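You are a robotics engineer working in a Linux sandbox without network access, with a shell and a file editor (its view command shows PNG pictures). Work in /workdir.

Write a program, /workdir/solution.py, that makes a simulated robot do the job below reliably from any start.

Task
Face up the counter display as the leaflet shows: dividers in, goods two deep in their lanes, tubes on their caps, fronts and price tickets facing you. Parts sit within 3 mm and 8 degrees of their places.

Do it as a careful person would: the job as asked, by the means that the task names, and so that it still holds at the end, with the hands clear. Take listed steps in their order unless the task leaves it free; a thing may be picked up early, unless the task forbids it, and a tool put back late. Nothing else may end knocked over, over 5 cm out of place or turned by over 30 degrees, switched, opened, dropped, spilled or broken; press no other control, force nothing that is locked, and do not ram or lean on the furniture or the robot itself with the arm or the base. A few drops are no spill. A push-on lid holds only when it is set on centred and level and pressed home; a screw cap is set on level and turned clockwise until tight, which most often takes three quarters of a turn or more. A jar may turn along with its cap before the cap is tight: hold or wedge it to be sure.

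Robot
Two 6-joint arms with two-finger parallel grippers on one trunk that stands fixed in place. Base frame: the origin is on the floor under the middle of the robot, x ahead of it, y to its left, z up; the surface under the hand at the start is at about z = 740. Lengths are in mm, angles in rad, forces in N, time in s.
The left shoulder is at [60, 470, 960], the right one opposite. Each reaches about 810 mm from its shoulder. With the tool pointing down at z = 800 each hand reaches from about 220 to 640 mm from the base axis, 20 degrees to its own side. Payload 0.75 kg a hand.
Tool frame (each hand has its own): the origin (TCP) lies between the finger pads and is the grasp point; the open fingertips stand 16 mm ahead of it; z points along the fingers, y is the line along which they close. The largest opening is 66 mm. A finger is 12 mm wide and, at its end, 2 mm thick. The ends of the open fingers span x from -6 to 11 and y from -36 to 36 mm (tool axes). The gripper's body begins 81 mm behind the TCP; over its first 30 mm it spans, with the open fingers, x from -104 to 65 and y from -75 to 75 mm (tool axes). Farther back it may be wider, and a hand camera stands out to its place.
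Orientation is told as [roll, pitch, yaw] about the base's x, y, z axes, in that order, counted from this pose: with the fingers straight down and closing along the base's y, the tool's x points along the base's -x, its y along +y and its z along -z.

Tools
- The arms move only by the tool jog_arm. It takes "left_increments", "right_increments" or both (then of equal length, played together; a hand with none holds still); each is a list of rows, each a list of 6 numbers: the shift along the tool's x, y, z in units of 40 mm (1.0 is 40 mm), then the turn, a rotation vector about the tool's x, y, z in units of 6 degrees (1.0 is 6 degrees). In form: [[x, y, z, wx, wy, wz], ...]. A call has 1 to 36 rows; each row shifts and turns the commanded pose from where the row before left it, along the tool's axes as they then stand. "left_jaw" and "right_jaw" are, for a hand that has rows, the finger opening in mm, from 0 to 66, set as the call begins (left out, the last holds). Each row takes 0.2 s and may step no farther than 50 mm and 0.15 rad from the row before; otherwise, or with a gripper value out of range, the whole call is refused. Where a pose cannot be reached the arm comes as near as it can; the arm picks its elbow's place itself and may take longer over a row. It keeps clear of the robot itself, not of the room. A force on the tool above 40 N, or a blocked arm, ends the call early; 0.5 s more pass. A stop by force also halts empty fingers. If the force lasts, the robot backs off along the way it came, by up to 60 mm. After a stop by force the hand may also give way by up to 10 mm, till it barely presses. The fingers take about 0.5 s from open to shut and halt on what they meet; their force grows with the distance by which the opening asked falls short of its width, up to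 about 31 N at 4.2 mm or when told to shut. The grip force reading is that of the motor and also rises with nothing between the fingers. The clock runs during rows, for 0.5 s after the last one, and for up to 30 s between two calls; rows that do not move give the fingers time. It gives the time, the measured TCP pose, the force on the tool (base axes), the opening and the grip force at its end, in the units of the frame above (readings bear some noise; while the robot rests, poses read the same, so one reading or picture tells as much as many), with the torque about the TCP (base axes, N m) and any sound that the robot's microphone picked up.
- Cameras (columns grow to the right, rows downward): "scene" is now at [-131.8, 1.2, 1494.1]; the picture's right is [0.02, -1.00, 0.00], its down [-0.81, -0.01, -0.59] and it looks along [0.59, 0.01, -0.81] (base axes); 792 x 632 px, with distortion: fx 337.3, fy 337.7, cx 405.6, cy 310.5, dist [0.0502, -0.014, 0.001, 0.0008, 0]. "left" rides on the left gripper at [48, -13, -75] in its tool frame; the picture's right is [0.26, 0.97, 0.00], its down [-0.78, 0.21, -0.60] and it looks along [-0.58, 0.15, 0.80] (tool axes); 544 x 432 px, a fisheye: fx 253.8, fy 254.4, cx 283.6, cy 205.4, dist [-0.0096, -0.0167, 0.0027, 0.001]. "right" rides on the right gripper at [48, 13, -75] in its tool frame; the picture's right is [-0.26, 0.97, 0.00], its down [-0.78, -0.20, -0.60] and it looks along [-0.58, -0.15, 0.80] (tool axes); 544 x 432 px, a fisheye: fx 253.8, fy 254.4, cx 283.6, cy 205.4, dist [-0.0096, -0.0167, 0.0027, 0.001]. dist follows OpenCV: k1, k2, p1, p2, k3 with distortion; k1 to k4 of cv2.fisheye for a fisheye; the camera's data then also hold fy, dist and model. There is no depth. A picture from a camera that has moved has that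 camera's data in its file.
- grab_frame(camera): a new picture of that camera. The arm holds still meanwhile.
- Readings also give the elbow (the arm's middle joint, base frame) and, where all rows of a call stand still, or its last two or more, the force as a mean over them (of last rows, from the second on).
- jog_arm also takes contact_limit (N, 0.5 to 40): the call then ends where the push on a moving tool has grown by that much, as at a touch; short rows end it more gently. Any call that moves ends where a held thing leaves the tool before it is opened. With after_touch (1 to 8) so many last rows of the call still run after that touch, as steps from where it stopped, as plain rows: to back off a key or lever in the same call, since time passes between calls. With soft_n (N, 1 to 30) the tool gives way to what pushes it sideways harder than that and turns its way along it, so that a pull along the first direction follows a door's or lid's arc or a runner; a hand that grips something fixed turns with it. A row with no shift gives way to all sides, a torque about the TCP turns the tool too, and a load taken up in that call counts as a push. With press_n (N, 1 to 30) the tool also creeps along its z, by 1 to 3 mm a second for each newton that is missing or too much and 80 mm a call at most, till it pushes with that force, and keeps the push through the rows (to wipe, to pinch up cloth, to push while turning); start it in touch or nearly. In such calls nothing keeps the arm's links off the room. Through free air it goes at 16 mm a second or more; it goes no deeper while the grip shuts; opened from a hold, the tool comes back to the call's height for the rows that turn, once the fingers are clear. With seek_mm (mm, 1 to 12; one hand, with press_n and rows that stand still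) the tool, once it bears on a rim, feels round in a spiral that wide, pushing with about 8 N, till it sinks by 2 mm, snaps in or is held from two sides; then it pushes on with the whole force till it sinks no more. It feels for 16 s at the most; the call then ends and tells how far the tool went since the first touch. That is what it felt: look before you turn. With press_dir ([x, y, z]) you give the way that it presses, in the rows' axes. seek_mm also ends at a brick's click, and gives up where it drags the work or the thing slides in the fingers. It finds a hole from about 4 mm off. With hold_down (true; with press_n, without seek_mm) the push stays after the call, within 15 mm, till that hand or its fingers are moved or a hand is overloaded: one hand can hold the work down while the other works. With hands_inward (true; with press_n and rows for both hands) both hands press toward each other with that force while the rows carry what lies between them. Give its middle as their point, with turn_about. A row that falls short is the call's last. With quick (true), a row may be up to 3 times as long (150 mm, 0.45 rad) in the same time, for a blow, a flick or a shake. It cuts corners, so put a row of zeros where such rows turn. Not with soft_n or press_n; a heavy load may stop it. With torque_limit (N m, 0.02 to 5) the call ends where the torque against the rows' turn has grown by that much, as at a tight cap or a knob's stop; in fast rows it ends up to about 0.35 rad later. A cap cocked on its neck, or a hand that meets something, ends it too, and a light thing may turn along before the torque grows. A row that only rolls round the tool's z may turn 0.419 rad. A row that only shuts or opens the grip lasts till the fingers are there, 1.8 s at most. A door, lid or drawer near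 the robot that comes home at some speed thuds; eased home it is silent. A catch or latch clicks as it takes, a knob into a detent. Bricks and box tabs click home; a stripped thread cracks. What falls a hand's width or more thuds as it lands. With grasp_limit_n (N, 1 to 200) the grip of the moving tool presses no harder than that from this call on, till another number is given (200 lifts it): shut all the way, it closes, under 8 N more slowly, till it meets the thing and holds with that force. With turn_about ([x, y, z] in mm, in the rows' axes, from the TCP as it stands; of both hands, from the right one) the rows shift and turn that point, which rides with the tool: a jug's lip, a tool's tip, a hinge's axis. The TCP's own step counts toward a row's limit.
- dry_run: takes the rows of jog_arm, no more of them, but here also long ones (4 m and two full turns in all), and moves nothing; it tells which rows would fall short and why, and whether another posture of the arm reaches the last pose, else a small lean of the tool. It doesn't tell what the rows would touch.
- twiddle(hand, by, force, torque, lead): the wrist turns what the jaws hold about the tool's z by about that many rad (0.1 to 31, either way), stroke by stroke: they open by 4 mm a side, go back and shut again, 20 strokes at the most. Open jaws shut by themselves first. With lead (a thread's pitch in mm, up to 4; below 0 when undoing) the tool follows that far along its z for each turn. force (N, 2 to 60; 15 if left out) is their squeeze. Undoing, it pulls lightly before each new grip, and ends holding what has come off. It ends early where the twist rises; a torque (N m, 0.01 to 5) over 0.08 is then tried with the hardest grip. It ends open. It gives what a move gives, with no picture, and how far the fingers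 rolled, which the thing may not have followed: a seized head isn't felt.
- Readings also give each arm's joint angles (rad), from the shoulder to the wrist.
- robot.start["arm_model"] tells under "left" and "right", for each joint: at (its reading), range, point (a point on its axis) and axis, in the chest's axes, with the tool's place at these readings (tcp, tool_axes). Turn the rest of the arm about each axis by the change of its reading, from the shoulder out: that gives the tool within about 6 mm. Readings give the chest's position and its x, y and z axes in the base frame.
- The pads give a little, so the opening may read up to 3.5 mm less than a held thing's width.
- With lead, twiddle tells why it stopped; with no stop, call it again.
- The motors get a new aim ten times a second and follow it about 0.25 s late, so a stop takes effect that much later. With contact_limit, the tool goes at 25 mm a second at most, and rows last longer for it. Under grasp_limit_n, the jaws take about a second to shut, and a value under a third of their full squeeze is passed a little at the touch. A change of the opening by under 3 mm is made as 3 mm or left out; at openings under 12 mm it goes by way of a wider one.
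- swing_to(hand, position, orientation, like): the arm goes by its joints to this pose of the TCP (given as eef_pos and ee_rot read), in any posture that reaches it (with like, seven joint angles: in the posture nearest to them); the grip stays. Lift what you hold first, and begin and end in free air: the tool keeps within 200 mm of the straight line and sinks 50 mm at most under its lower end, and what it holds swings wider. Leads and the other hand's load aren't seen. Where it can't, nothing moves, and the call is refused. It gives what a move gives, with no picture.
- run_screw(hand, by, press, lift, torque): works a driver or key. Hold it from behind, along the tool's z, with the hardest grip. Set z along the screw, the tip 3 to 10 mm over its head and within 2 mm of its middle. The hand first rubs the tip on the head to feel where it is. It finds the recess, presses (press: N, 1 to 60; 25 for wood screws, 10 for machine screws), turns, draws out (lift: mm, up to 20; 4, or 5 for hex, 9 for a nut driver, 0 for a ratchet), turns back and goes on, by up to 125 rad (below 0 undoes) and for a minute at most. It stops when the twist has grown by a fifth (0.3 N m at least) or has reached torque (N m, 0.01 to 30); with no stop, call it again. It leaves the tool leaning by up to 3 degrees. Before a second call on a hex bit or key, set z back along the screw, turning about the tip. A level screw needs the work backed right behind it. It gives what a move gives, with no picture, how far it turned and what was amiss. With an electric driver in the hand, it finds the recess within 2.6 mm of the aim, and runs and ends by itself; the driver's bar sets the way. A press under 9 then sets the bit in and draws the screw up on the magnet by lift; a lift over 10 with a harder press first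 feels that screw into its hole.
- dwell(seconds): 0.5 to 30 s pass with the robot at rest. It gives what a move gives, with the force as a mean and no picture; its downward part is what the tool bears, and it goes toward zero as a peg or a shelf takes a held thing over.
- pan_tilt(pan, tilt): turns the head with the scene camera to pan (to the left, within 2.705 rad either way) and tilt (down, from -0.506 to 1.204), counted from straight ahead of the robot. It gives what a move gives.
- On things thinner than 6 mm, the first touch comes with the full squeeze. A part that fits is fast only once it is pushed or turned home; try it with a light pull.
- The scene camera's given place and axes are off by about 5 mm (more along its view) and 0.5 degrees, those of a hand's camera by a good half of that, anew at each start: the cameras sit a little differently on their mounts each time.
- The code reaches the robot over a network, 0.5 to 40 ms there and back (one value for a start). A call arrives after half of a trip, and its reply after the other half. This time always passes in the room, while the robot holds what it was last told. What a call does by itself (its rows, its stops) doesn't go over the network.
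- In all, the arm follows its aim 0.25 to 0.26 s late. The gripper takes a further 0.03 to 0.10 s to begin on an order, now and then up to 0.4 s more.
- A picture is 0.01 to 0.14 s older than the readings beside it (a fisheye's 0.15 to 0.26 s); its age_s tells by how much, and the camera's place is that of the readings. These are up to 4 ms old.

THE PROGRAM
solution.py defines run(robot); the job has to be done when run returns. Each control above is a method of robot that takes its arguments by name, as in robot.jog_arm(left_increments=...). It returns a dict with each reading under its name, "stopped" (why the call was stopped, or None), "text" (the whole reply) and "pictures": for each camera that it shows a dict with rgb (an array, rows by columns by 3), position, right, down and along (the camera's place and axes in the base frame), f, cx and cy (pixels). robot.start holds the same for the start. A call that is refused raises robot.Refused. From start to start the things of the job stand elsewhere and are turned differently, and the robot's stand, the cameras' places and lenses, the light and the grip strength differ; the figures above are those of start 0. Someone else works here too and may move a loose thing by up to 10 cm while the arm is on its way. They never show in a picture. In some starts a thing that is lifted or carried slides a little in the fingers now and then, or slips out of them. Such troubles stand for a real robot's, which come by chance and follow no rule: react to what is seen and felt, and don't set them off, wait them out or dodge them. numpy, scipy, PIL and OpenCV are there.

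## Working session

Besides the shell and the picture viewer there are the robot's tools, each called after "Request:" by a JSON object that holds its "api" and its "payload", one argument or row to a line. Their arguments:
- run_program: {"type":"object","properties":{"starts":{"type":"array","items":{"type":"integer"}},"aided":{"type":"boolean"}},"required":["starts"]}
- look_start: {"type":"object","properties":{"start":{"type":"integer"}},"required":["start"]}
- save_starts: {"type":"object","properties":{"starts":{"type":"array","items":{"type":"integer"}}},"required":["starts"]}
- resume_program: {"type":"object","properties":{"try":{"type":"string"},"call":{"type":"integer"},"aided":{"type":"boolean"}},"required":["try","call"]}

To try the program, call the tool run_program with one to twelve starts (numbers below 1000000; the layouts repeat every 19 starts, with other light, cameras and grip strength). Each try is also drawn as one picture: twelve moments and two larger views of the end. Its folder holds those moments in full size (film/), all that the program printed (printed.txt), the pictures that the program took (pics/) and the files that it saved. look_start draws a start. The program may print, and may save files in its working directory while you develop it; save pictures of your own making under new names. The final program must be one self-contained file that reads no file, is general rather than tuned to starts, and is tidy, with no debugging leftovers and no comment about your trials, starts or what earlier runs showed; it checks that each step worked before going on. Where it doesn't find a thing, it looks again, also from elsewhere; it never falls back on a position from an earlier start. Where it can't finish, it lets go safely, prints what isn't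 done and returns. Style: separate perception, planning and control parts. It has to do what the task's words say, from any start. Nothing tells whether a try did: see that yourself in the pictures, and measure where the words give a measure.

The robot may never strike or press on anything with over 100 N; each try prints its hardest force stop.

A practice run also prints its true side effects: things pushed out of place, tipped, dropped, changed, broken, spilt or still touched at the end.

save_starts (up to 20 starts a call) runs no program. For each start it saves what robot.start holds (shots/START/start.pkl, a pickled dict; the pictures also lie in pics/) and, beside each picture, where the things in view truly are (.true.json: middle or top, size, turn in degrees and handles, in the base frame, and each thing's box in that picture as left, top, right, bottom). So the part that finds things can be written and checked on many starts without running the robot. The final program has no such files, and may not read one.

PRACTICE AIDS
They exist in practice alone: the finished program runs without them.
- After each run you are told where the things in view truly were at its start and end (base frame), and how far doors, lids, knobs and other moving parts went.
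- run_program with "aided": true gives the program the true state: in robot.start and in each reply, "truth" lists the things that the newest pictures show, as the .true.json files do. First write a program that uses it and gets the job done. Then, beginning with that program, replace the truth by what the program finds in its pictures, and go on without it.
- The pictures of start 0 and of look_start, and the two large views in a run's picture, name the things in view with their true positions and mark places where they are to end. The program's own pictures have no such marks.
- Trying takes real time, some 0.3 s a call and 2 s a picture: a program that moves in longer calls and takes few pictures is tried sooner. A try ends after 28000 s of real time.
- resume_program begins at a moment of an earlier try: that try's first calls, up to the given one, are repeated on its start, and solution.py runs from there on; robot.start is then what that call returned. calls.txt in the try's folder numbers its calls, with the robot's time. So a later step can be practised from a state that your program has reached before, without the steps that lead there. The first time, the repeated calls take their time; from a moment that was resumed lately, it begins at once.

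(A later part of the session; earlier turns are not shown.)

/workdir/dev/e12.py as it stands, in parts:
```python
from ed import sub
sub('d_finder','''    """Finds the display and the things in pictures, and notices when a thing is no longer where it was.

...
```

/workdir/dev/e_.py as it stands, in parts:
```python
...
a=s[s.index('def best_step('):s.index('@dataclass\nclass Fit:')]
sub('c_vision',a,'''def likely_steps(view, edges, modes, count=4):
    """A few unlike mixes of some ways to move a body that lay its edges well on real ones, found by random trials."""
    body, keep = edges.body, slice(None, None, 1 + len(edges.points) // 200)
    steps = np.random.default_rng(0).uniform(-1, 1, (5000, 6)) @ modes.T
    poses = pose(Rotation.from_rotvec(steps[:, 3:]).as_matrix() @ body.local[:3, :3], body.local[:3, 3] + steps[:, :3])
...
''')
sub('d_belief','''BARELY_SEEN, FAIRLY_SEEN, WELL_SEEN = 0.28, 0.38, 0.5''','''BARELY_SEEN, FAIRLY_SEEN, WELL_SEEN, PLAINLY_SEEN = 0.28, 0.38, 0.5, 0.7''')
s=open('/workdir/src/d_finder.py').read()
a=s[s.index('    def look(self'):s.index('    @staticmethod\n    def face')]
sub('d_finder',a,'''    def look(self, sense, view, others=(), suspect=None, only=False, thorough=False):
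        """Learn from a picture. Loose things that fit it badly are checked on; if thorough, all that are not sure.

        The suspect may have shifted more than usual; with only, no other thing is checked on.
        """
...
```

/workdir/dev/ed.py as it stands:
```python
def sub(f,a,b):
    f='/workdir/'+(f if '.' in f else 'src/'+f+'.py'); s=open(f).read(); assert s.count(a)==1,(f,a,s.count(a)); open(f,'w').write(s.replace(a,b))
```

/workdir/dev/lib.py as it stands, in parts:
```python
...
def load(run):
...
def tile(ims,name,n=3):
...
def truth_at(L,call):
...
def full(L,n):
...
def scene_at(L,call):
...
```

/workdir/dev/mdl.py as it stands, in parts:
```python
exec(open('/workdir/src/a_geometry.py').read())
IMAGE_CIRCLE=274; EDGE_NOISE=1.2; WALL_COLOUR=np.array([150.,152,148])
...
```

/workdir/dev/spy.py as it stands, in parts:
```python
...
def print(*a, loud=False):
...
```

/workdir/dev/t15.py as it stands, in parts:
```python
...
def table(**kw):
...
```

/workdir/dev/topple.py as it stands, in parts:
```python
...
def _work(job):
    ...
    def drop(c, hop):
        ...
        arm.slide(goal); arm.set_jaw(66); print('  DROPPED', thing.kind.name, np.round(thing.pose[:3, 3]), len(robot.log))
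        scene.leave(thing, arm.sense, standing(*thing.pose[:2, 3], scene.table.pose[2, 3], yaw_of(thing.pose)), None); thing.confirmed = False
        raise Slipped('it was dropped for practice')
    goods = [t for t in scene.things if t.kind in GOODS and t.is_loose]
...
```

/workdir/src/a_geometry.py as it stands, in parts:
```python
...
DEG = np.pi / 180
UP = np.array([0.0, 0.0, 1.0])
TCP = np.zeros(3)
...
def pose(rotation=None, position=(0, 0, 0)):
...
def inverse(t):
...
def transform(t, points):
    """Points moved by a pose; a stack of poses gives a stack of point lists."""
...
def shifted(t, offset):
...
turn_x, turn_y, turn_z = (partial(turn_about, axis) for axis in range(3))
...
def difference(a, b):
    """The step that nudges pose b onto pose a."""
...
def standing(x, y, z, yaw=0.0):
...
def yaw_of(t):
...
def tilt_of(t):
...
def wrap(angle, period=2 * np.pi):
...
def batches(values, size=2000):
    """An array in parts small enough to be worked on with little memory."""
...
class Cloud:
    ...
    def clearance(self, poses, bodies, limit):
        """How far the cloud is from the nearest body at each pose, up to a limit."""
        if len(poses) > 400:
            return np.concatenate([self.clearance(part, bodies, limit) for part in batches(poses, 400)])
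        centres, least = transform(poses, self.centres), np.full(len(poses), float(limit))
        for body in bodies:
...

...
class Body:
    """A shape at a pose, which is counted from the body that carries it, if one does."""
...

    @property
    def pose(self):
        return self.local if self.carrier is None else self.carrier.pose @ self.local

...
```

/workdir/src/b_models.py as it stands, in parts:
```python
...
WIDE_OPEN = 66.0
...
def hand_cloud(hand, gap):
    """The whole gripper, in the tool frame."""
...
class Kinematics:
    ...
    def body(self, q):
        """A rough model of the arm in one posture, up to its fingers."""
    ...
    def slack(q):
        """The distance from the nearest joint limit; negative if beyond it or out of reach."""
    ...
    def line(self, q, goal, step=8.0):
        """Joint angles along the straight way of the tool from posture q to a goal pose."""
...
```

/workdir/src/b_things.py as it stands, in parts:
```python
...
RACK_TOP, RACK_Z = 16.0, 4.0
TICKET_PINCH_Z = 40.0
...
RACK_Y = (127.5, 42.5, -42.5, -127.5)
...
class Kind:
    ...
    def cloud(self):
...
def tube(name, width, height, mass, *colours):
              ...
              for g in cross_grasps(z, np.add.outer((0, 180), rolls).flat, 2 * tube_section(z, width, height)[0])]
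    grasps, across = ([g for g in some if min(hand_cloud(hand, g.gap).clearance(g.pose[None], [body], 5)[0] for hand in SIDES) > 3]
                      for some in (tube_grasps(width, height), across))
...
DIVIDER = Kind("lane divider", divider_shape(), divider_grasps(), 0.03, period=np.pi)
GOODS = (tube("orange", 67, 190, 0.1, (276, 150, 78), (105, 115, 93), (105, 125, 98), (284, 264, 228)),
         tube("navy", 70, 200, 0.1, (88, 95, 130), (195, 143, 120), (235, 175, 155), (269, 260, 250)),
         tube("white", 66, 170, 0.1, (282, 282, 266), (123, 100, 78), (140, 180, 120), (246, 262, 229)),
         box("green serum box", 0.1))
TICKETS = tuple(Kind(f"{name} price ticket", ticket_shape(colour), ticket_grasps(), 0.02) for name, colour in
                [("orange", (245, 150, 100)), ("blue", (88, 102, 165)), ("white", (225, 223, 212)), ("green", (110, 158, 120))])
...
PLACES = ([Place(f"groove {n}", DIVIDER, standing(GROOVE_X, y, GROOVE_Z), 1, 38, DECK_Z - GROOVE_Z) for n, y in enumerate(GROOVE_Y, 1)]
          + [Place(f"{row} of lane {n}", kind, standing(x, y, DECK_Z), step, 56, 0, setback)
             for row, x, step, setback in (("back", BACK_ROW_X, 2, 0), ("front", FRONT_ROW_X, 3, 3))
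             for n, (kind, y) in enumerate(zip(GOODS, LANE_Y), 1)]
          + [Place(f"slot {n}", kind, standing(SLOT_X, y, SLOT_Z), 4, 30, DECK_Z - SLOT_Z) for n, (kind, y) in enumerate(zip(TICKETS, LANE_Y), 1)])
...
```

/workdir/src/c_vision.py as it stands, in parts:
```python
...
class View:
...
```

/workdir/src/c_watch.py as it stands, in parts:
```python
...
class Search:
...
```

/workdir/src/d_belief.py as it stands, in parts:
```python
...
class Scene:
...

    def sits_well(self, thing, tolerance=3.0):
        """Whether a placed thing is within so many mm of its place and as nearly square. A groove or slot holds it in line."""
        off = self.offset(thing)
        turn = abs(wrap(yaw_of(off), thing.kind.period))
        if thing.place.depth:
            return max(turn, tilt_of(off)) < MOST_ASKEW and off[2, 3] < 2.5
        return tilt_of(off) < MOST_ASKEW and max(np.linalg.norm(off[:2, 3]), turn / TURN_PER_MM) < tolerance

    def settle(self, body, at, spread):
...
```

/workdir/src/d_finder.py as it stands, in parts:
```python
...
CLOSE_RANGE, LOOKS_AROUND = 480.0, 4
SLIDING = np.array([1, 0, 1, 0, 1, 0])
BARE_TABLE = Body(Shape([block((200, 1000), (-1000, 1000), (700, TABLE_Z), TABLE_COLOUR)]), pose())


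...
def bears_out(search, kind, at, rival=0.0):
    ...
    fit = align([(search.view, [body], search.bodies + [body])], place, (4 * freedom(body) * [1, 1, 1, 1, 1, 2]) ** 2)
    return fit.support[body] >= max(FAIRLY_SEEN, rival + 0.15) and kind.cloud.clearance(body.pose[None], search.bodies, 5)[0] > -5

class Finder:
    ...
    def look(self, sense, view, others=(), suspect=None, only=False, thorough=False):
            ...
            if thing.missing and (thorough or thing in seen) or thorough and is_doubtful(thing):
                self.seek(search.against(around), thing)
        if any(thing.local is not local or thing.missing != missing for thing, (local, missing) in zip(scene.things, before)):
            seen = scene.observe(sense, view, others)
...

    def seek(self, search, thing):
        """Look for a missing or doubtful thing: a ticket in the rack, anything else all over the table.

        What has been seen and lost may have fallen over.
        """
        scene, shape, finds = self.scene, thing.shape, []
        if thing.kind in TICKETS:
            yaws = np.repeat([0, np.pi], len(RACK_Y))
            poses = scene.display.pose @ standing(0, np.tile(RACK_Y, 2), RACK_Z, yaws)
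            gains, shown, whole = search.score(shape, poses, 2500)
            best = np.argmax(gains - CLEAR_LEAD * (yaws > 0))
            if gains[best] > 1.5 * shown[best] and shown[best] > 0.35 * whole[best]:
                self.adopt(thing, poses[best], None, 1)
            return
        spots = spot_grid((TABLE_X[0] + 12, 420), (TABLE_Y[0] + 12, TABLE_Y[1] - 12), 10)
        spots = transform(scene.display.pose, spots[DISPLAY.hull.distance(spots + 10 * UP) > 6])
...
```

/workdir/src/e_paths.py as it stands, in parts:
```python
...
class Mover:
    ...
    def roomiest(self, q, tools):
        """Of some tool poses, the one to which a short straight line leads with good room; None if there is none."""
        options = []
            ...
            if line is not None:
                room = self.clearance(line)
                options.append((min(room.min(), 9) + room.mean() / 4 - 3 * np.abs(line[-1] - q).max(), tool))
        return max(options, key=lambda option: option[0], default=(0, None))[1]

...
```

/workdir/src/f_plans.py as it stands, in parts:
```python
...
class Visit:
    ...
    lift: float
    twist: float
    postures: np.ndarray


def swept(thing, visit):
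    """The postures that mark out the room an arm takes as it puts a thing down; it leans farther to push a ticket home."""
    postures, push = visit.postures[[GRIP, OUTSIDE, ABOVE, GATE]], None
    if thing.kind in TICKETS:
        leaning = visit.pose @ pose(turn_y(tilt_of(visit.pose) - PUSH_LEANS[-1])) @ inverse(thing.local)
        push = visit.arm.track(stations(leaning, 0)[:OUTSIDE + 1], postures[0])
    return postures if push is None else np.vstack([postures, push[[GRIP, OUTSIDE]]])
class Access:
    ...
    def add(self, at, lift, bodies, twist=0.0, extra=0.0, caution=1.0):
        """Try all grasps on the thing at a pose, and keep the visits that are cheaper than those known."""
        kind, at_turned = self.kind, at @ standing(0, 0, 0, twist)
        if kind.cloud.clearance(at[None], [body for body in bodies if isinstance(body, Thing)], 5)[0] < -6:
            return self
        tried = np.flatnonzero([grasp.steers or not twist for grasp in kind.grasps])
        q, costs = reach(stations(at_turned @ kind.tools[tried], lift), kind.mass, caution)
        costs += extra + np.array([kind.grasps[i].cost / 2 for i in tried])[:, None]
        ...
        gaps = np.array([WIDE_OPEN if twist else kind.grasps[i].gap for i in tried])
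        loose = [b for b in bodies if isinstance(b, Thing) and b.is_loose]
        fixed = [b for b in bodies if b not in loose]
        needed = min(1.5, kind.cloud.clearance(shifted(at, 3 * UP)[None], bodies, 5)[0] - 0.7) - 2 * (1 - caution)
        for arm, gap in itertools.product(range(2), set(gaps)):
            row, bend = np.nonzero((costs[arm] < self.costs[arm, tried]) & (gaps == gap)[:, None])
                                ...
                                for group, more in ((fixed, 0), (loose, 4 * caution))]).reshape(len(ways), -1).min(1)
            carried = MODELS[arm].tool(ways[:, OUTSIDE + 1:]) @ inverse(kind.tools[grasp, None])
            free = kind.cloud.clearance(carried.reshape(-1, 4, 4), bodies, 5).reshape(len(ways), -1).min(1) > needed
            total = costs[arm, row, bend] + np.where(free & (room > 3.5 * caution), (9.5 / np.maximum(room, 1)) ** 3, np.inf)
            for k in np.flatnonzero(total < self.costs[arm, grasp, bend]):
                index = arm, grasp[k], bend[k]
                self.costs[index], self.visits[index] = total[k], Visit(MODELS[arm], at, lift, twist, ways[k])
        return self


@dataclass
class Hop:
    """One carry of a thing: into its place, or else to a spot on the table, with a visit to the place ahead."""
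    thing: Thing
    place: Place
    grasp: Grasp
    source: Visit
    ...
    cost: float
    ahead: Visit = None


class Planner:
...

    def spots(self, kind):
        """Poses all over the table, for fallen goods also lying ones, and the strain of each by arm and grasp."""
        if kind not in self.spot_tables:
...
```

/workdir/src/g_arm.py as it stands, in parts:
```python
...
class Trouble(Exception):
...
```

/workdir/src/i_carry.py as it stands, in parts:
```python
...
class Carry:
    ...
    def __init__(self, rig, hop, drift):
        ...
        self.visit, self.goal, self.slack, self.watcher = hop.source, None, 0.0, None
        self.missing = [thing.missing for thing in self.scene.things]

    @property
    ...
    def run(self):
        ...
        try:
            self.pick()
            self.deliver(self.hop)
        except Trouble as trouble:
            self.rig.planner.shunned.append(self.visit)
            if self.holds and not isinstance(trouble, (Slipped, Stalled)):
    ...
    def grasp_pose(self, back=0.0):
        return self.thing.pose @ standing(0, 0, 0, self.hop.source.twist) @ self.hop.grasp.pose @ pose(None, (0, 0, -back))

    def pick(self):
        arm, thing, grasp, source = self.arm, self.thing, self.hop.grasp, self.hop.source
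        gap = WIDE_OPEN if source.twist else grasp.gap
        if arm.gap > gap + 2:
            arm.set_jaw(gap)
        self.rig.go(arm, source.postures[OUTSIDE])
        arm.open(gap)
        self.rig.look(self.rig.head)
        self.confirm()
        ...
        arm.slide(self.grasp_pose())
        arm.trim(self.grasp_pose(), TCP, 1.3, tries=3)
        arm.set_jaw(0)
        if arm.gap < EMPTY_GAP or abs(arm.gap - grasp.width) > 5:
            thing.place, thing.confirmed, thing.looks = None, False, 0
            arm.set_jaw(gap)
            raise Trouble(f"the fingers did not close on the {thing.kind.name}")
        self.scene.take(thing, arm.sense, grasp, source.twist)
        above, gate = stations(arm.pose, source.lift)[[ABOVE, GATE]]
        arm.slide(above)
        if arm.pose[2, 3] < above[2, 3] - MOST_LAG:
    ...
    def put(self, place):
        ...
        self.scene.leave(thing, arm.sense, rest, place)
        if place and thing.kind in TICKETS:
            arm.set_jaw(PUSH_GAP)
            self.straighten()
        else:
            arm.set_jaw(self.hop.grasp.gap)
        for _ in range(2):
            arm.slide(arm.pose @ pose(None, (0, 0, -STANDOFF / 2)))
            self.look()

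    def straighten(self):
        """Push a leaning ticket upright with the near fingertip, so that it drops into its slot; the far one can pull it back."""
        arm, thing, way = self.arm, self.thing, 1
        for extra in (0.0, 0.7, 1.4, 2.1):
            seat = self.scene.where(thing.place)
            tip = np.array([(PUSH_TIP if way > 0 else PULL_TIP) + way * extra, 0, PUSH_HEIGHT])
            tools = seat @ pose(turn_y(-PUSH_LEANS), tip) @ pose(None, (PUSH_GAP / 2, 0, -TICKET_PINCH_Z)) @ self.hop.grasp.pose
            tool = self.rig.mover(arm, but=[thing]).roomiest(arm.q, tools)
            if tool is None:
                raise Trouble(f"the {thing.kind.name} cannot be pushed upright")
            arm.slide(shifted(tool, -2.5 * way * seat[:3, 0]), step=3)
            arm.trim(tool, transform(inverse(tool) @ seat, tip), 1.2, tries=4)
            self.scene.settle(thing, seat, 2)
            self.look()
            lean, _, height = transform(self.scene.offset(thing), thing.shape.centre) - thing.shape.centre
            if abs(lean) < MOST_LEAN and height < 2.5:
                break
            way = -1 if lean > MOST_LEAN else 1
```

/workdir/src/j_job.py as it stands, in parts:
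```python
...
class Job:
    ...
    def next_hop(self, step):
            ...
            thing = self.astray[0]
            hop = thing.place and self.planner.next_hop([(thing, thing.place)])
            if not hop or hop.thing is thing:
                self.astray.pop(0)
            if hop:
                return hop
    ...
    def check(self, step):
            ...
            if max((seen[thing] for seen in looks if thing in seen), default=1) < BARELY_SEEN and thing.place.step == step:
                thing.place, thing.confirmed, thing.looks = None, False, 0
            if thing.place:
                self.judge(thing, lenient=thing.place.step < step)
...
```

```bash
cd /workdir; cat > /tmp/e2.py <<'EOF'
from ed import sub
# --- clearance of any stack of poses
sub('a_geometry', '''        """How far the cloud is from the nearest body at each pose, up to a limit."""
        if len(poses) > 400:
            return np.concatenate([self.clearance(part, bodies, limit) for part in batches(poses, 400)])
''', '''        """How far the cloud is from the nearest body at each of any array of poses, up to a limit."""
        if poses.ndim != 3 or len(poses) > 400:
            parts = batches(poses.reshape(-1, 4, 4), 400)
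            return np.concatenate([self.clearance(part, bodies, limit) for part in parts]).reshape(poses.shape[:-2])
''')
sub('d_finder', 'kind.cloud.clearance(body.pose[None], search.bodies, 5)[0] > -5', 'kind.cloud.clearance(body.pose, search.bodies, 5) > -5')
sub('b_things', 'clearance(g.pose[None], [body], 5)[0] for', 'clearance(g.pose, [body], 5) for')
# --- planning
sub('f_plans', '''    twist: float
    postures: np.ndarray

''', '''    twist: float
    postures: np.ndarray

    @property
    def grip(self):
        """The tool's pose at the grasp, counted from the thing."""
        return inverse(self.pose) @ self.arm.tool(self.postures[GRIP])

''')
sub('f_plans', '''        leaning = visit.pose @ pose(turn_y(tilt_of(visit.pose) - PUSH_LEANS[-1])) @ inverse(thing.local)
''', '''        lean = np.arcsin(abs(visit.arm.tool(postures[0])[2, 1]))
        leaning = visit.pose @ pose(turn_y(lean - PUSH_LEANS[-1])) @ visit.grip
''')
sub('f_plans', '''        kind, at_turned = self.kind, at @ standing(0, 0, 0, twist)
        if kind.cloud.clearance(at[None], [body for body in bodies if isinstance(body, Thing)], 5)[0] < -6:
            return self
''', '''        kind, at_turned = self.kind, at @ standing(0, 0, 0, twist)
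        things = [body for body in bodies if isinstance(body, Thing)]
        if kind.cloud.clearance(at, things, 5) < -6:
            return self
''')
sub('f_plans', '''        loose = [b for b in bodies if isinstance(b, Thing) and b.is_loose]
        fixed = [b for b in bodies if b not in loose]
        needed = min(1.5, kind.cloud.clearance(shifted(at, 3 * UP)[None], bodies, 5)[0] - 0.7) - 2 * (1 - caution)
''', '''        loose = [thing for thing in things if thing.is_loose]
        fixed = [body for body in bodies if body not in loose]
        needed = min(1.5, kind.cloud.clearance(shifted(at, 3 * UP), bodies, 5) - 0.7) - 2 * (1 - caution)
''')
sub('f_plans', '''            carried = MODELS[arm].tool(ways[:, OUTSIDE + 1:]) @ inverse(kind.tools[grasp, None])
            free = kind.cloud.clearance(carried.reshape(-1, 4, 4), bodies, 5).reshape(len(ways), -1).min(1) > needed
            total = costs[arm, row, bend] + np.where(free & (room > 3.5 * caution), (9.5 / np.maximum(room, 1)) ** 3, np.inf)
''', '''            tools = MODELS[arm].tool(ways[:, [GRIP, ABOVE - 1, ABOVE, ABOVE + 1, GATE]])
            shut = hand_cloud(MODELS[arm].hand, round(min(kind.grasps[i].width for i in grasp)))
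            room = np.minimum(room, shut.clearance(tools, things, 25).min(1))
            carried = tools[:, 1:] @ inverse(kind.tools[grasp, None])
            free = (kind.cloud.clearance(carried, bodies, 5).min(1) > needed) & (room > 3.5 * caution)
            total = costs[arm, row, bend] + np.where(free, (9.5 / np.maximum(room, 1)) ** 3, np.inf)
            total[free] += self.grazing(carried[free, 1], carried[free, -1], things)
''')
sub('f_plans', '''                self.costs[index], self.visits[index] = total[k], Visit(MODELS[arm], at, lift, twist, ways[k])
        return self
''', '''                self.costs[index], self.visits[index] = total[k], Visit(MODELS[arm], at, lift, twist, ways[k])
        return self

    def grazing(self, lifted, drawn_back, things):
        """The cost of each way on which the thing, once lifted, passes closer by other things than it was."""
        room = self.kind.cloud.clearance(np.linspace(lifted, drawn_back, 6), things, 11) if len(lifted) else np.zeros((1, 0))
        return ((room[0] - room.min(0)) / 4) ** 3
''')
sub('f_plans', '''    """One carry of a thing: into its place, or else to a spot on the table, with a visit to the place ahead."""''',
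'''    """One carry of a thing: into its place, or else to a spot on the table, with a visit to the place ahead.

    A hop that only nudges leaves the thing where it is.
    """''')
sub('f_plans', '''    ahead: Visit = None
''', '''    ahead: Visit = None
    nudges: bool = False
''')
sub('f_plans', '''    def spots(self, kind):
''', '''    def nudge(self, thing):
        """A hop that lays the open fingertips around the top of a ticket which leans in its slot."""
        access, bodies, top = Access(thing.kind, self.shunned), self.scene.bodies(but=[thing]), (TICKET_PINCH_Z + 6) * UP
        for lean in PUSH_LEANS:
            around = pose(self.scene.where(thing.place)[:3, :3] @ turn_y(-lean), transform(thing.pose, top)) @ pose(None, -top)
            access.add(around, thing.place.lift, bodies, extra=((lean - PUSH_LEANS.mean()) / 0.1) ** 2)
        if np.isinf(access.least):
            return None
        visit, grasp = replace(access.best, pose=thing.pose), thing.kind.grasps[np.argmin(access.costs.min((0, 2)))]
        return Hop(thing, thing.place, grasp, visit, visit, access.least, nudges=True)

    def spots(self, kind):
''')
sub('e_paths', '''        """Of some tool poses, the one to which a short straight line leads with good room; None if there is none."""''',
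'''        """Of some tool poses, the one to which a short straight line leads with good room, also in the joints; or None."""''')
sub('e_paths', '''                room = self.clearance(line)
                options.append((min(room.min(), 9) + room.mean() / 4 - 3 * np.abs(line[-1] - q).max(), tool))
''', '''                room, slack = self.clearance(line), min(self.arm.slack(line[-1]), 0.06)
                options.append((min(room.min(), 9) + room.mean() / 4 + 80 * slack - 3 * np.abs(line[-1] - q).max(), tool))
''')
# --- belief
sub('d_belief', '''    def sits_well(self, thing, tolerance=3.0):
        """Whether a placed thing is within so many mm of its place and as nearly square. A groove or slot holds it in line."""
        off = self.offset(thing)
        turn = abs(wrap(yaw_of(off), thing.kind.period))
        if thing.place.depth:
            return max(turn, tilt_of(off)) < MOST_ASKEW and off[2, 3] < 2.5
        return tilt_of(off) < MOST_ASKEW and max(np.linalg.norm(off[:2, 3]), turn / TURN_PER_MM) < tolerance
''', '''    def lean(self, thing):
        """How far the middle of a placed thing is behind that of its place."""
        return (transform(self.offset(thing), thing.shape.centre) - thing.shape.centre)[0]

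    def sits_well(self, thing, tolerance=3.0):
        """Whether a placed thing is within so many mm of its place and as nearly square. A groove holds a divider in line."""
        off = self.offset(thing)
        turn = abs(wrap(yaw_of(off), thing.kind.period))
        if thing.kind in GOODS:
            return tilt_of(off) < MOST_ASKEW and max(np.linalg.norm(off[:2, 3]), turn / TURN_PER_MM) < tolerance
        return max(turn, tilt_of(off)) < MOST_ASKEW and off[2, 3] < 2.5 and (thing.kind is DIVIDER or abs(self.lean(thing)) < tolerance)
''')
sub('b_things', '''    @property
    def has_fallen(self):
''', '''    def doubt(self):
        """Have it looked for anew: a ticket in all the slots, anything else where it was."""
        self.place, self.confirmed, self.looks, self.missing = None, False, 0, self.kind in TICKETS

    @property
    def has_fallen(self):
''')
# --- finder
sub('d_finder', '''                self.seek(search.against(around), thing)
''', '''                (self.seek_ticket if thing.kind in TICKETS else self.seek)(search.against(around), thing)
''')
sub('d_finder', '''    def seek(self, search, thing):
        """Look for a missing or doubtful thing: a ticket in the rack, anything else all over the table.

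        What has been seen and lost may have fallen over.
        """
        scene, shape, finds = self.scene, thing.shape, []
        if thing.kind in TICKETS:
            yaws = np.repeat([0, np.pi], len(RACK_Y))
            poses = scene.display.pose @ standing(0, np.tile(RACK_Y, 2), RACK_Z, yaws)
            gains, shown, whole = search.score(shape, poses, 2500)
            best = np.argmax(gains - CLEAR_LEAD * (yaws > 0))
            if gains[best] > 1.5 * shown[best] and shown[best] > 0.35 * whole[best]:
                self.adopt(thing, poses[best], None, 1)
            return
''', '''    def seek_ticket(self, search, thing):
        """Look for a ticket in the rack and in its own slot, either way round and leaning either way, but not edge-on."""
        place = next(place for place in PLACES if place.kind is thing.kind)
        seats = self.scene.display.pose @ np.array([place.local, *standing(0, np.array(RACK_Y), RACK_Z)])
        seat, lean, yaw = (a.ravel() for a in np.meshgrid(np.arange(len(seats)), SLOT_LEANS, (0, np.pi)))
        poses = seats[seat] @ pose(turn_y(lean), 6 * UP) @ standing(0, 0, -6, yaw)
        gains, shown, whole = search.score(thing.shape, poses, 2500)
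        best = np.argmax(gains - CLEAR_LEAD * ((yaw > 0) + 0.3 * (lean != 0)))
        if (gains[best] > 1.5 * shown[best] and shown[best] > 0.35 * whole[best]
                and facing_share(search.view, Body(thing.shape, seats[seat[best]])) > 0.35):
            self.adopt(thing, poses[best], None, 2 if lean[best] or not seat[best] else 1)
            thing.place = None if seat[best] or yaw[best] else place

    def seek(self, search, thing):
        """Look all over the table for a missing or doubtful thing. What has been seen and lost may have fallen over."""
        scene, shape, finds = self.scene, thing.shape, []
''')
sub('d_finder', '''SLIDING = np.array([1, 0, 1, 0, 1, 0])
''', '''SLIDING = np.array([1, 0, 1, 0, 1, 0])
SLOT_LEANS = np.arange(-20, 21, 5) * DEG
''')
# --- carry
sub('i_carry', '''        try:
            self.pick()
            self.deliver(self.hop)
''', '''        try:
            self.approach()
            if self.hop.nudges:
                self.nudge()
            else:
                self.pick()
                self.deliver(self.hop)
''')
sub('i_carry', '''            thing.confirmed = False
        if EMPTY_GAP''', '''            thing.doubt()
        elif thing.kind in TICKETS and (self.goal or self.watcher):
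            thing.doubt()
        if EMPTY_GAP''')
sub('i_carry', '''        return self.thing.pose @ standing(0, 0, 0, self.hop.source.twist) @ self.hop.grasp.pose @ pose(None, (0, 0, -back))

    def pick(self):
        arm, thing, grasp, source = self.arm, self.thing, self.hop.grasp, self.hop.source
        gap = WIDE_OPEN if source.twist else grasp.gap
        if arm.gap > gap + 2:
            arm.set_jaw(gap)
        self.rig.go(arm, source.postures[OUTSIDE])
        arm.open(gap)
''', '''        return self.thing.pose @ self.hop.source.grip @ pose(None, (0, 0, -back))

    def approach(self):
        """Bring the open fingers around the thing."""
        arm = self.arm
        if arm.gap > self.gap + 2:
            arm.set_jaw(self.gap)
        self.rig.go(arm, self.hop.source.postures[OUTSIDE])
        arm.open(self.gap)
''')
sub('i_carry', '''        arm.trim(self.grasp_pose(), TCP, 1.3, tries=3)
        arm.set_jaw(0)
        if arm.gap < EMPTY_GAP or abs(arm.gap - grasp.width) > 5:
            thing.place, thing.confirmed, thing.looks = None, False, 0
            arm.set_jaw(gap)
''', '''        arm.trim(self.grasp_pose(), TCP, 1.3, tries=3)

    def pick(self):
        arm, thing, grasp, source = self.arm, self.thing, self.hop.grasp, self.hop.source
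        arm.set_jaw(0)
        if arm.gap < EMPTY_GAP or abs(arm.gap - grasp.width) > 5:
            thing.doubt()
            arm.set_jaw(self.gap)
''')
sub('i_carry', '''        self.missing = [thing.missing for thing in self.scene.things]
''', '''        self.gap = WIDE_OPEN if hop.source.twist else hop.grasp.gap
        self.missing = [thing.missing for thing in self.scene.things]
''')
sub('i_carry', '''        if place and thing.kind in TICKETS:
            arm.set_jaw(PUSH_GAP)
            self.straighten()
        else:
            arm.set_jaw(self.hop.grasp.gap)
        for _ in range(2):
            arm.slide(arm.pose @ pose(None, (0, 0, -STANDOFF / 2)))
            self.look()

    def straighten(self):
        """Push a leaning ticket upright with the near fingertip, so that it drops into its slot; the far one can pull it back."""
        arm, thing, way = self.arm, self.thing, 1
        for extra in (0.0, 0.7, 1.4, 2.1):
            seat = self.scene.where(thing.place)
            tip = np.array([(PUSH_TIP if way > 0 else PULL_TIP) + way * extra, 0, PUSH_HEIGHT])
            tools = seat @ pose(turn_y(-PUSH_LEANS), tip) @ pose(None, (PUSH_GAP / 2, 0, -TICKET_PINCH_Z)) @ self.hop.grasp.pose
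            tool = self.rig.mover(arm, but=[thing]).roomiest(arm.q, tools)
            if tool is None:
                raise Trouble(f"the {thing.kind.name} cannot be pushed upright")
            arm.slide(shifted(tool, -2.5 * way * seat[:3, 0]), step=3)
            arm.trim(tool, transform(inverse(tool) @ seat, tip), 1.2, tries=4)
            self.scene.settle(thing, seat, 2)
            self.look()
            lean, _, height = transform(self.scene.offset(thing), thing.shape.centre) - thing.shape.centre
            if abs(lean) < MOST_LEAN and height < 2.5:
                break
            way = -1 if lean > MOST_LEAN else 1
''', '''        if place and thing.kind in TICKETS:
            self.straighten()
        else:
            arm.set_jaw(self.hop.grasp.gap)
        self.draw_back()

    def draw_back(self):
        for _ in range(2):
            self.arm.slide(self.arm.pose @ pose(None, (0, 0, -STANDOFF / 2)))
            self.look()

    def nudge(self):
        self.watcher = self.rig.post_watcher(self.arm, self.thing, self.visit)
        self.look()
        self.straighten()
        self.draw_back()

    def straighten(self):
        """Push a leaning ticket upright with the near fingertip, so that it drops into its slot; the far one can pull it back."""
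        arm, thing, scene = self.arm, self.thing, self.scene
        arm.set_jaw(PUSH_GAP)
        for extra in (0.0, 0.7, 1.4, 2.1):
            if scene.sits_well(thing, MOST_LEAN):
                break
            seat, way = scene.where(thing.place), -1 if scene.lean(thing) > MOST_LEAN else 1
            tip, run_up = np.array([(PUSH_TIP if way > 0 else PULL_TIP) + way * extra, 0, PUSH_HEIGHT]), 2.5 * way * seat[:3, 0]
            tools = seat @ pose(turn_y(-PUSH_LEANS), tip) @ pose(None, (PUSH_GAP / 2, 0, -TICKET_PINCH_Z)) @ self.hop.grasp.pose
            start = self.rig.mover(arm, but=[thing]).roomiest(arm.q, shifted(tools, -run_up))
            if start is None:
                raise Trouble(f"the {thing.kind.name} cannot be pushed upright")
            arm.slide(start, step=3)
            tool = shifted(start, run_up)
            arm.trim(tool, transform(inverse(tool) @ seat, tip), 1.2, tries=4)
            scene.settle(thing, seat, 2)
            self.look()
''')
# --- job
sub('j_job', '''            hop = thing.place and self.planner.next_hop([(thing, thing.place)])
''', '''            hop = thing.place and self.planner.next_hop([(thing, thing.place)])
            if thing.place and thing.kind in TICKETS and not hop:
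                hop = self.planner.nudge(thing)
''')
sub('j_job', '''                thing.place, thing.confirmed, thing.looks = None, False, 0
''', '''                thing.doubt()
''')
EOF
PYTHONPATH=dev python /tmp/e2.py; sed -n 1,110p src/a_geometry.py
```

```text
"""Face up the counter display: dividers, back row, front row, price tickets.

Parts of this file: geometry, models, perception, planning, control, the job.
Lengths are in mm, angles in rad; poses are 4 x 4 matrices in the base frame.
"""
import itertools
from collections import defaultdict
from contextlib import suppress
from dataclasses import dataclass, replace
from functools import cached_property, lru_cache, partial

import cv2
import numpy as np
from scipy.sparse.csgraph import dijkstra
from scipy.spatial import ConvexHull
from scipy.spatial.transform import Rotation

# ======================================================================
# Geometry
# ======================================================================

DEG = np.pi / 180
UP = np.array([0.0, 0.0, 1.0])
TCP = np.zeros(3)
TOOL_DOWN = np.diag([-1.0, 1.0, -1.0])


def pose(rotation=None, position=(0, 0, 0)):
    rotation = np.eye(3) if rotation is None else rotation
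    out = np.zeros(np.broadcast_shapes(np.shape(rotation)[:-2], np.shape(position)[:-1]) + (4, 4))
    out[..., :3, :3], out[..., :3, 3], out[..., 3, 3] = rotation, position, 1
    return out


def inverse(t):
    back = np.swapaxes(t[..., :3, :3], -1, -2)
    return pose(back, -(back @ t[..., :3, 3:])[..., 0])


def transform(t, points):
    """Points moved by a pose; a stack of poses gives a stack of point lists."""
    shift = t[:3, 3] if t.ndim == 2 else t[..., None, :3, 3]
    return np.asarray(points, float) @ np.swapaxes(t[..., :3, :3], -1, -2) + shift


def shifted(t, offset):
    return pose(t[..., :3, :3], t[..., :3, 3] + offset)


def unit(v):
    v = np.asarray(v, float)
    return v / (np.linalg.norm(v, axis=-1, keepdims=True) + 1e-12)


def turn(vector):
    return cv2.Rodrigues(np.array(vector, float))[0]


def turn_vector(rotation):
    return Rotation.from_matrix(rotation).as_rotvec()


def turn_about(axis, angle):
    i, j = (axis + 1) % 3, (axis + 2) % 3
    out = np.zeros(np.shape(angle) + (3, 3))
    out[..., axis, axis] = 1
    out[..., i, i] = out[..., j, j] = np.cos(angle)
    out[..., j, i] = np.sin(angle)
    out[..., i, j] = -out[..., j, i]
    return out


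turn_x, turn_y, turn_z = (partial(turn_about, axis) for axis in range(3))


def nudged(t, step, pivot=None):
    """The pose shifted by step[:3] and turned by step[3:] about a pivot, all in base axes."""
    pivot = t[:3, 3] if pivot is None else pivot
    rotation = turn(step[3:])
    return pose(rotation @ t[:3, :3], pivot + rotation @ (t[:3, 3] - pivot) + step[:3])


def difference(a, b):
    """The step that nudges pose b onto pose a."""
    return np.r_[a[:3, 3] - b[:3, 3], turn_vector(a[:3, :3] @ b[:3, :3].T)]


def between(a, b, count):
    """Poses along the straight way from a to b, without a itself."""
    step = difference(b, a)
    return np.array([nudged(a, step * k / count) for k in range(1, count + 1)])


def standing(x, y, z, yaw=0.0):
    return pose(turn_z(yaw), np.stack(np.broadcast_arrays(x, y, z), -1))


def yaw_of(t):
    return np.arctan2(t[..., 1, 0] - t[..., 0, 1], t[..., 0, 0] + t[..., 1, 1])


def tilt_of(t):
    return np.arccos(np.clip(t[..., 2, 2], -1, 1))


def wrap(angle, period=2 * np.pi):
    return (angle + period / 2) % period - period / 2


def batches(values, size=2000):
```

```bash
cd /workdir; cat > /tmp/e3.py <<'EOF'
from ed import sub
sub('i_carry', '''        if thing.carrier is not None:
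            near =''', '''        if thing.carrier is not None or thing.kind in TICKETS:
            thing.doubt()
        if thing.carrier is not None:
            near =''')
sub('i_carry', '''            thing.doubt()
        elif thing.kind in TICKETS and (self.goal or self.watcher):
            thing.doubt()
''', '')
sub('d_finder', '''        """Look for a ticket in the rack and in its own slot, either way round and leaning either way, but not edge-on."""
        place = next(place for place in PLACES if place.kind is thing.kind)
        seats = self.scene.display.pose @ np.array([place.local, *standing(0, np.array(RACK_Y), RACK_Z)])
        seat, lean, yaw = (a.ravel() for a in np.meshgrid(np.arange(len(seats)), SLOT_LEANS, (0, np.pi)))
''', '''        """Look for a ticket in the rack, and for a lost one also in its slot: either way round, leaning either way, not edge-on."""
        place = next(place for place in PLACES if place.kind is thing.kind)
        seats = self.scene.display.pose @ np.array([place.local, *standing(0, np.array(RACK_Y), RACK_Z)])
        seat, lean, yaw = (a.ravel() for a in np.meshgrid(np.arange(not thing.was_seen, len(seats)), SLOT_LEANS, (0, np.pi)))
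''')
EOF
PYTHONPATH=dev python /tmp/e3.py; sed -n '/def let_go/,/def look/p' src/i_carry.py; cat > dev/t19.py <<'EOF'
exec(open('/workdir/dev/lib.py').read())
import sys
# ticket search in the first head picture of recorded runs
for r in sorted(glob.glob('/workdir/runs/02[3-9]_*')):
    if not os.path.exists(r+'/log.pkl'): continue
    L=load(r); N=[n for n in L['notes'] if n['kind']=='pic' and n['hand']=='scene']
    out=[]
    for n,first in ((N[0],1),(N[-1],0)):
        sc=scene_at(L,n['call']); v,B,al=full(L,n); S=Search(v); F=Finder(sc)
        arms=[b for h in sc.hands for b in h.bodies()]
        for t in sc.things[:4]:
            was=t.pose; pl=t.place; miss=t.missing
            around=(sc.present(but=sc.things) if first else sc.present(but=[t]))+arms
            t.missing=True; t.was_seen=not first; t.place=None; F.seek_ticket(S.against(around),t)
            d=difference(t.pose,was)
            out.append('--' if t.missing else '%s%.0f'%('' if np.linalg.norm(d[:3])<5 and t.place is pl and abs(d[5])<.3 else 'BAD',np.arcsin(t.pose[0,2])/DEG))
            t.local,t.place,t.missing=was,pl,miss
        out.append('|')
    print(r[-12:],*out,flush=True)
EOF
cd dev; export OMP_NUM_THREADS=1 OPENBLAS_NUM_THREADS=1; python t19.py
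```

```text
    def let_go(self):
        """Set down what the hand still holds right where it is, note where it may be, and draw back."""
        arm, thing = self.arm, self.thing
        with suppress(Trouble):
            self.slack = arm.strain()
            while self.holds and self.pressure() < 2 * FIRM and thing.spot[2] > self.scene.table.pose[2, 3] - 15:
                arm.slide(shifted(arm.pose, -12 * UP))
        if thing.carrier is not None or thing.kind in TICKETS:
            thing.doubt()
        if thing.carrier is not None:
            near = [visit.pose for visit in (self.hop.source, self.visit) if np.linalg.norm(visit.pose[:2, 3] - thing.pose[:2, 3]) < 30]
            ground = near[0][2, 3] if near else self.scene.table.pose[2, 3]
            self.scene.leave(thing, arm.sense, standing(*thing.pose[:2, 3], ground, yaw_of(thing.pose)), None)
        if EMPTY_GAP < arm.gap < self.hop.grasp.gap - 3:
            with suppress(Trouble):
                arm.set_jaw(self.hop.grasp.gap)
        self.rig.withdraw(arm)

    def look(self):
/024_start53 -- -- -- -- | -0 -0 -0 -0 |
/024_start54 -- -- -- -- | -0 -- -0 -0 |
/024_start55 -- -- -- -- | -0 -- -- -0 |
/024_start56 -- -- -- -- | -0 -0 -0 -0 |
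/024_start58 -- -- -- -- | -0 -0 -- -0 |
/024_start59 -- -- -- -- | -0 -0 -0 -0 |
/024_start60 -- -- -- -- | -0 -- -0 -0 |
/024_start61 -- -- -- -- | -0 -- -- -0 |
s/025_start1 -- -- -- -- | -0 -0 -0 -0 |
/025_start12 -- -- -- -- | -0 -0 -0 -0 |
/025_start15 -- -- -- -- | -0 -0 -0 -0 |
s/025_start2 -- -- -- -- | -0 -0 -0 -0 |
s/025_start3 -- -- -- -- | -0 -0 -0 -0 |
s/025_start5 -- -- -- -- | -0 -0 -0 -0 |
s/025_start7 -- -- -- -- | -0 -0 -0 -0 |
s/025_start9 -- -- -- -- | -0 -0 -- -0 |
s/026_start1 -- -- -- -- | -0 -0 -0 -0 |
/026_start12 -- -- -- -- | -0 -0 -0 BAD20 |
/026_start15 -- -- -- -- | -0 -0 -0 -0 |
s/026_start2 -- -- -- -- | -0 -0 -0 -0 |
s/026_start5 -- -- -- -- | -0 -0 -0 -0 |
s/026_start7 -- -- -- -- | -0 -0 -0 -0 |
s/026_start9 -- -- -- -- | -0 -0 -0 -0 |
/027_start62 -- -- -- -- | -0 -0 -0 -0 |
/027_start63 -- -- -- -- | -0 -0 -0 -0 |
/027_start64 -- -- -- -- | -0 -0 -0 -0 |
/027_start65 -- -- -- -- | -0 -0 -0 -0 |
/027_start66 -- -- -- -- | -0 -0 -0 -0 |
/027_start67 -- -- -- -- | -0 -0 -0 -0 |
/027_start68 -- -- -- -- | -0 -0 -0 -0 |
/027_start69 -- -- -- -- | -0 -0 -0 -0 |
/029_start71 -- -- -- -- | -0 -- -- 5 |
/029_start73 -- -- -- -- | -0 -- -- -0 |
/029_start76 -- -- -- -- | -0 -0 -0 -0 |
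/029_start77 -- -- -- -- | -0 -0 -- -0 |
```

```bash
cd /workdir/dev; export OMP_NUM_THREADS=1 OPENBLAS_NUM_THREADS=1; python - <<'EOF'
s=open('t19.py').read()
s=s.replace("v,B,al=full(L,n); S","v=View(next(e['reply']['pictures']['scene'] for e in L['log'][:n['call']][::-1] if e['name']=='grab_frame' and e['kw']['camera']=='scene')); v.pose=n['camera']; v.gain=n['gain']; S")
s=s.replace("arms=[b for h in sc.hands for b in h.bodies()]","arms=[] if first else [b for h in sc.hands for b in h.bodies()]")
s=s.replace("            t.local,t.place","            if 'BAD' in out[-1]: print(n['call'],t.kind.name,(inverse(sc.display.pose)@was)[:3,3],np.arcsin(was[0,2])/DEG,(inverse(sc.display.pose)@t.pose)[:3,3],[x for x in truth_at(L,n['call']) if x['name']==t.kind.name])\n            t.local,t.place")
open('t19.py','w').write(s)
EOF
python t19.py
```

```text
/024_start53 -0 -0 -0 -0 | -0 -0 -0 -0 |
/024_start54 -0 -0 -0 -0 | -0 -- -0 -0 |
/024_start55 -0 -0 -- -0 | -0 -- -- -0 |
/024_start56 -0 -0 -0 -0 | -0 -0 -0 -0 |
/024_start58 -0 -0 -0 -0 | -0 -0 -- -0 |
/024_start59 -0 -0 -0 -0 | -0 -0 -0 -0 |
/024_start60 -0 -0 -0 -0 | -0 -- -0 -0 |
/024_start61 -0 -0 -0 -0 | -0 -- -- -0 |
11 white price ticket [-413.71    1.16 -739.27] 0.0 [ -0.  127.5   4. ] [{'name': 'white price ticket', 'centre': [408.0, 128.0, 770.0], 'size': [70.0, 5.0, 52.0], 'yaw': -90.0, 'tilt': 0, 'foot_top_z': [744.0, 796.0]}]
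s/025_start1 -0 -0 BAD-0 -0 | -0 -0 -0 -0 |
/025_start12 -0 -0 -0 -0 | -0 -0 -0 -0 |
/025_start15 -0 -0 -0 -0 | -0 -0 -0 -0 |
s/025_start2 -0 -0 -0 -0 | -0 -0 -0 -0 |
s/025_start3 -0 -0 -0 -0 | -0 -0 -0 -0 |
s/025_start5 -0 -0 -0 -0 | -0 -0 -0 -0 |
s/025_start7 -0 -0 -0 -0 | -0 -0 -0 -0 |
s/025_start9 0 0 0 0 | -0 -0 -- -0 |
s/026_start1 -0 -0 -0 -0 | -0 -0 -0 -0 |
225 green price ticket [  0.45 -42.42   4.37] -1.084895132399738 [ -2.05 -42.5    4.36] [{'name': 'green price ticket', 'centre': [354.0, -143.0, 770.0], 'size': [70.0, 5.0, 52.0], 'yaw': -90.0, 'tilt': 12, 'foot_top_z': [744.0, 796.0]}]
/026_start12 -0 -0 -0 -0 | -0 -0 -0 BAD20 |
/026_start15 0 0 0 0 | -0 -0 -0 -0 |
s/026_start2 -0 -0 -0 -0 | -0 -0 -0 -0 |
s/026_start5 -0 -0 -0 -0 | -0 -0 -0 -0 |
s/026_start7 -0 -0 -0 -0 | -0 -0 -0 -0 |
s/026_start9 0 0 0 0 | -0 -0 -0 -0 |
/027_start62 -0 -0 -- -0 | -0 -0 -0 -0 |
/027_start63 -0 -0 -0 -- | -0 -0 -0 -0 |
/027_start64 -0 -0 -0 -0 | -0 -0 -0 -0 |
/027_start65 -0 -0 -0 -0 | -0 -0 -0 -0 |
/027_start66 -0 -0 -0 -0 | -0 -0 -0 -0 |
/027_start67 -0 -0 -0 -0 | -0 -0 -0 -0 |
/027_start68 -0 -0 -0 -0 | -0 -0 -0 -0 |
/027_start69 -0 -0 -- -0 | -0 -0 -0 -0 |
/029_start71 -0 -0 -0 -0 | -0 -- -- 5 |
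/029_start73 0 0 0 0 | -0 -- -- -0 |
/029_start76 -0 -0 -0 -0 | -0 -0 -0 -0 |
/029_start77 -0 -0 -0 -0 | -0 -0 -- -0 |
```

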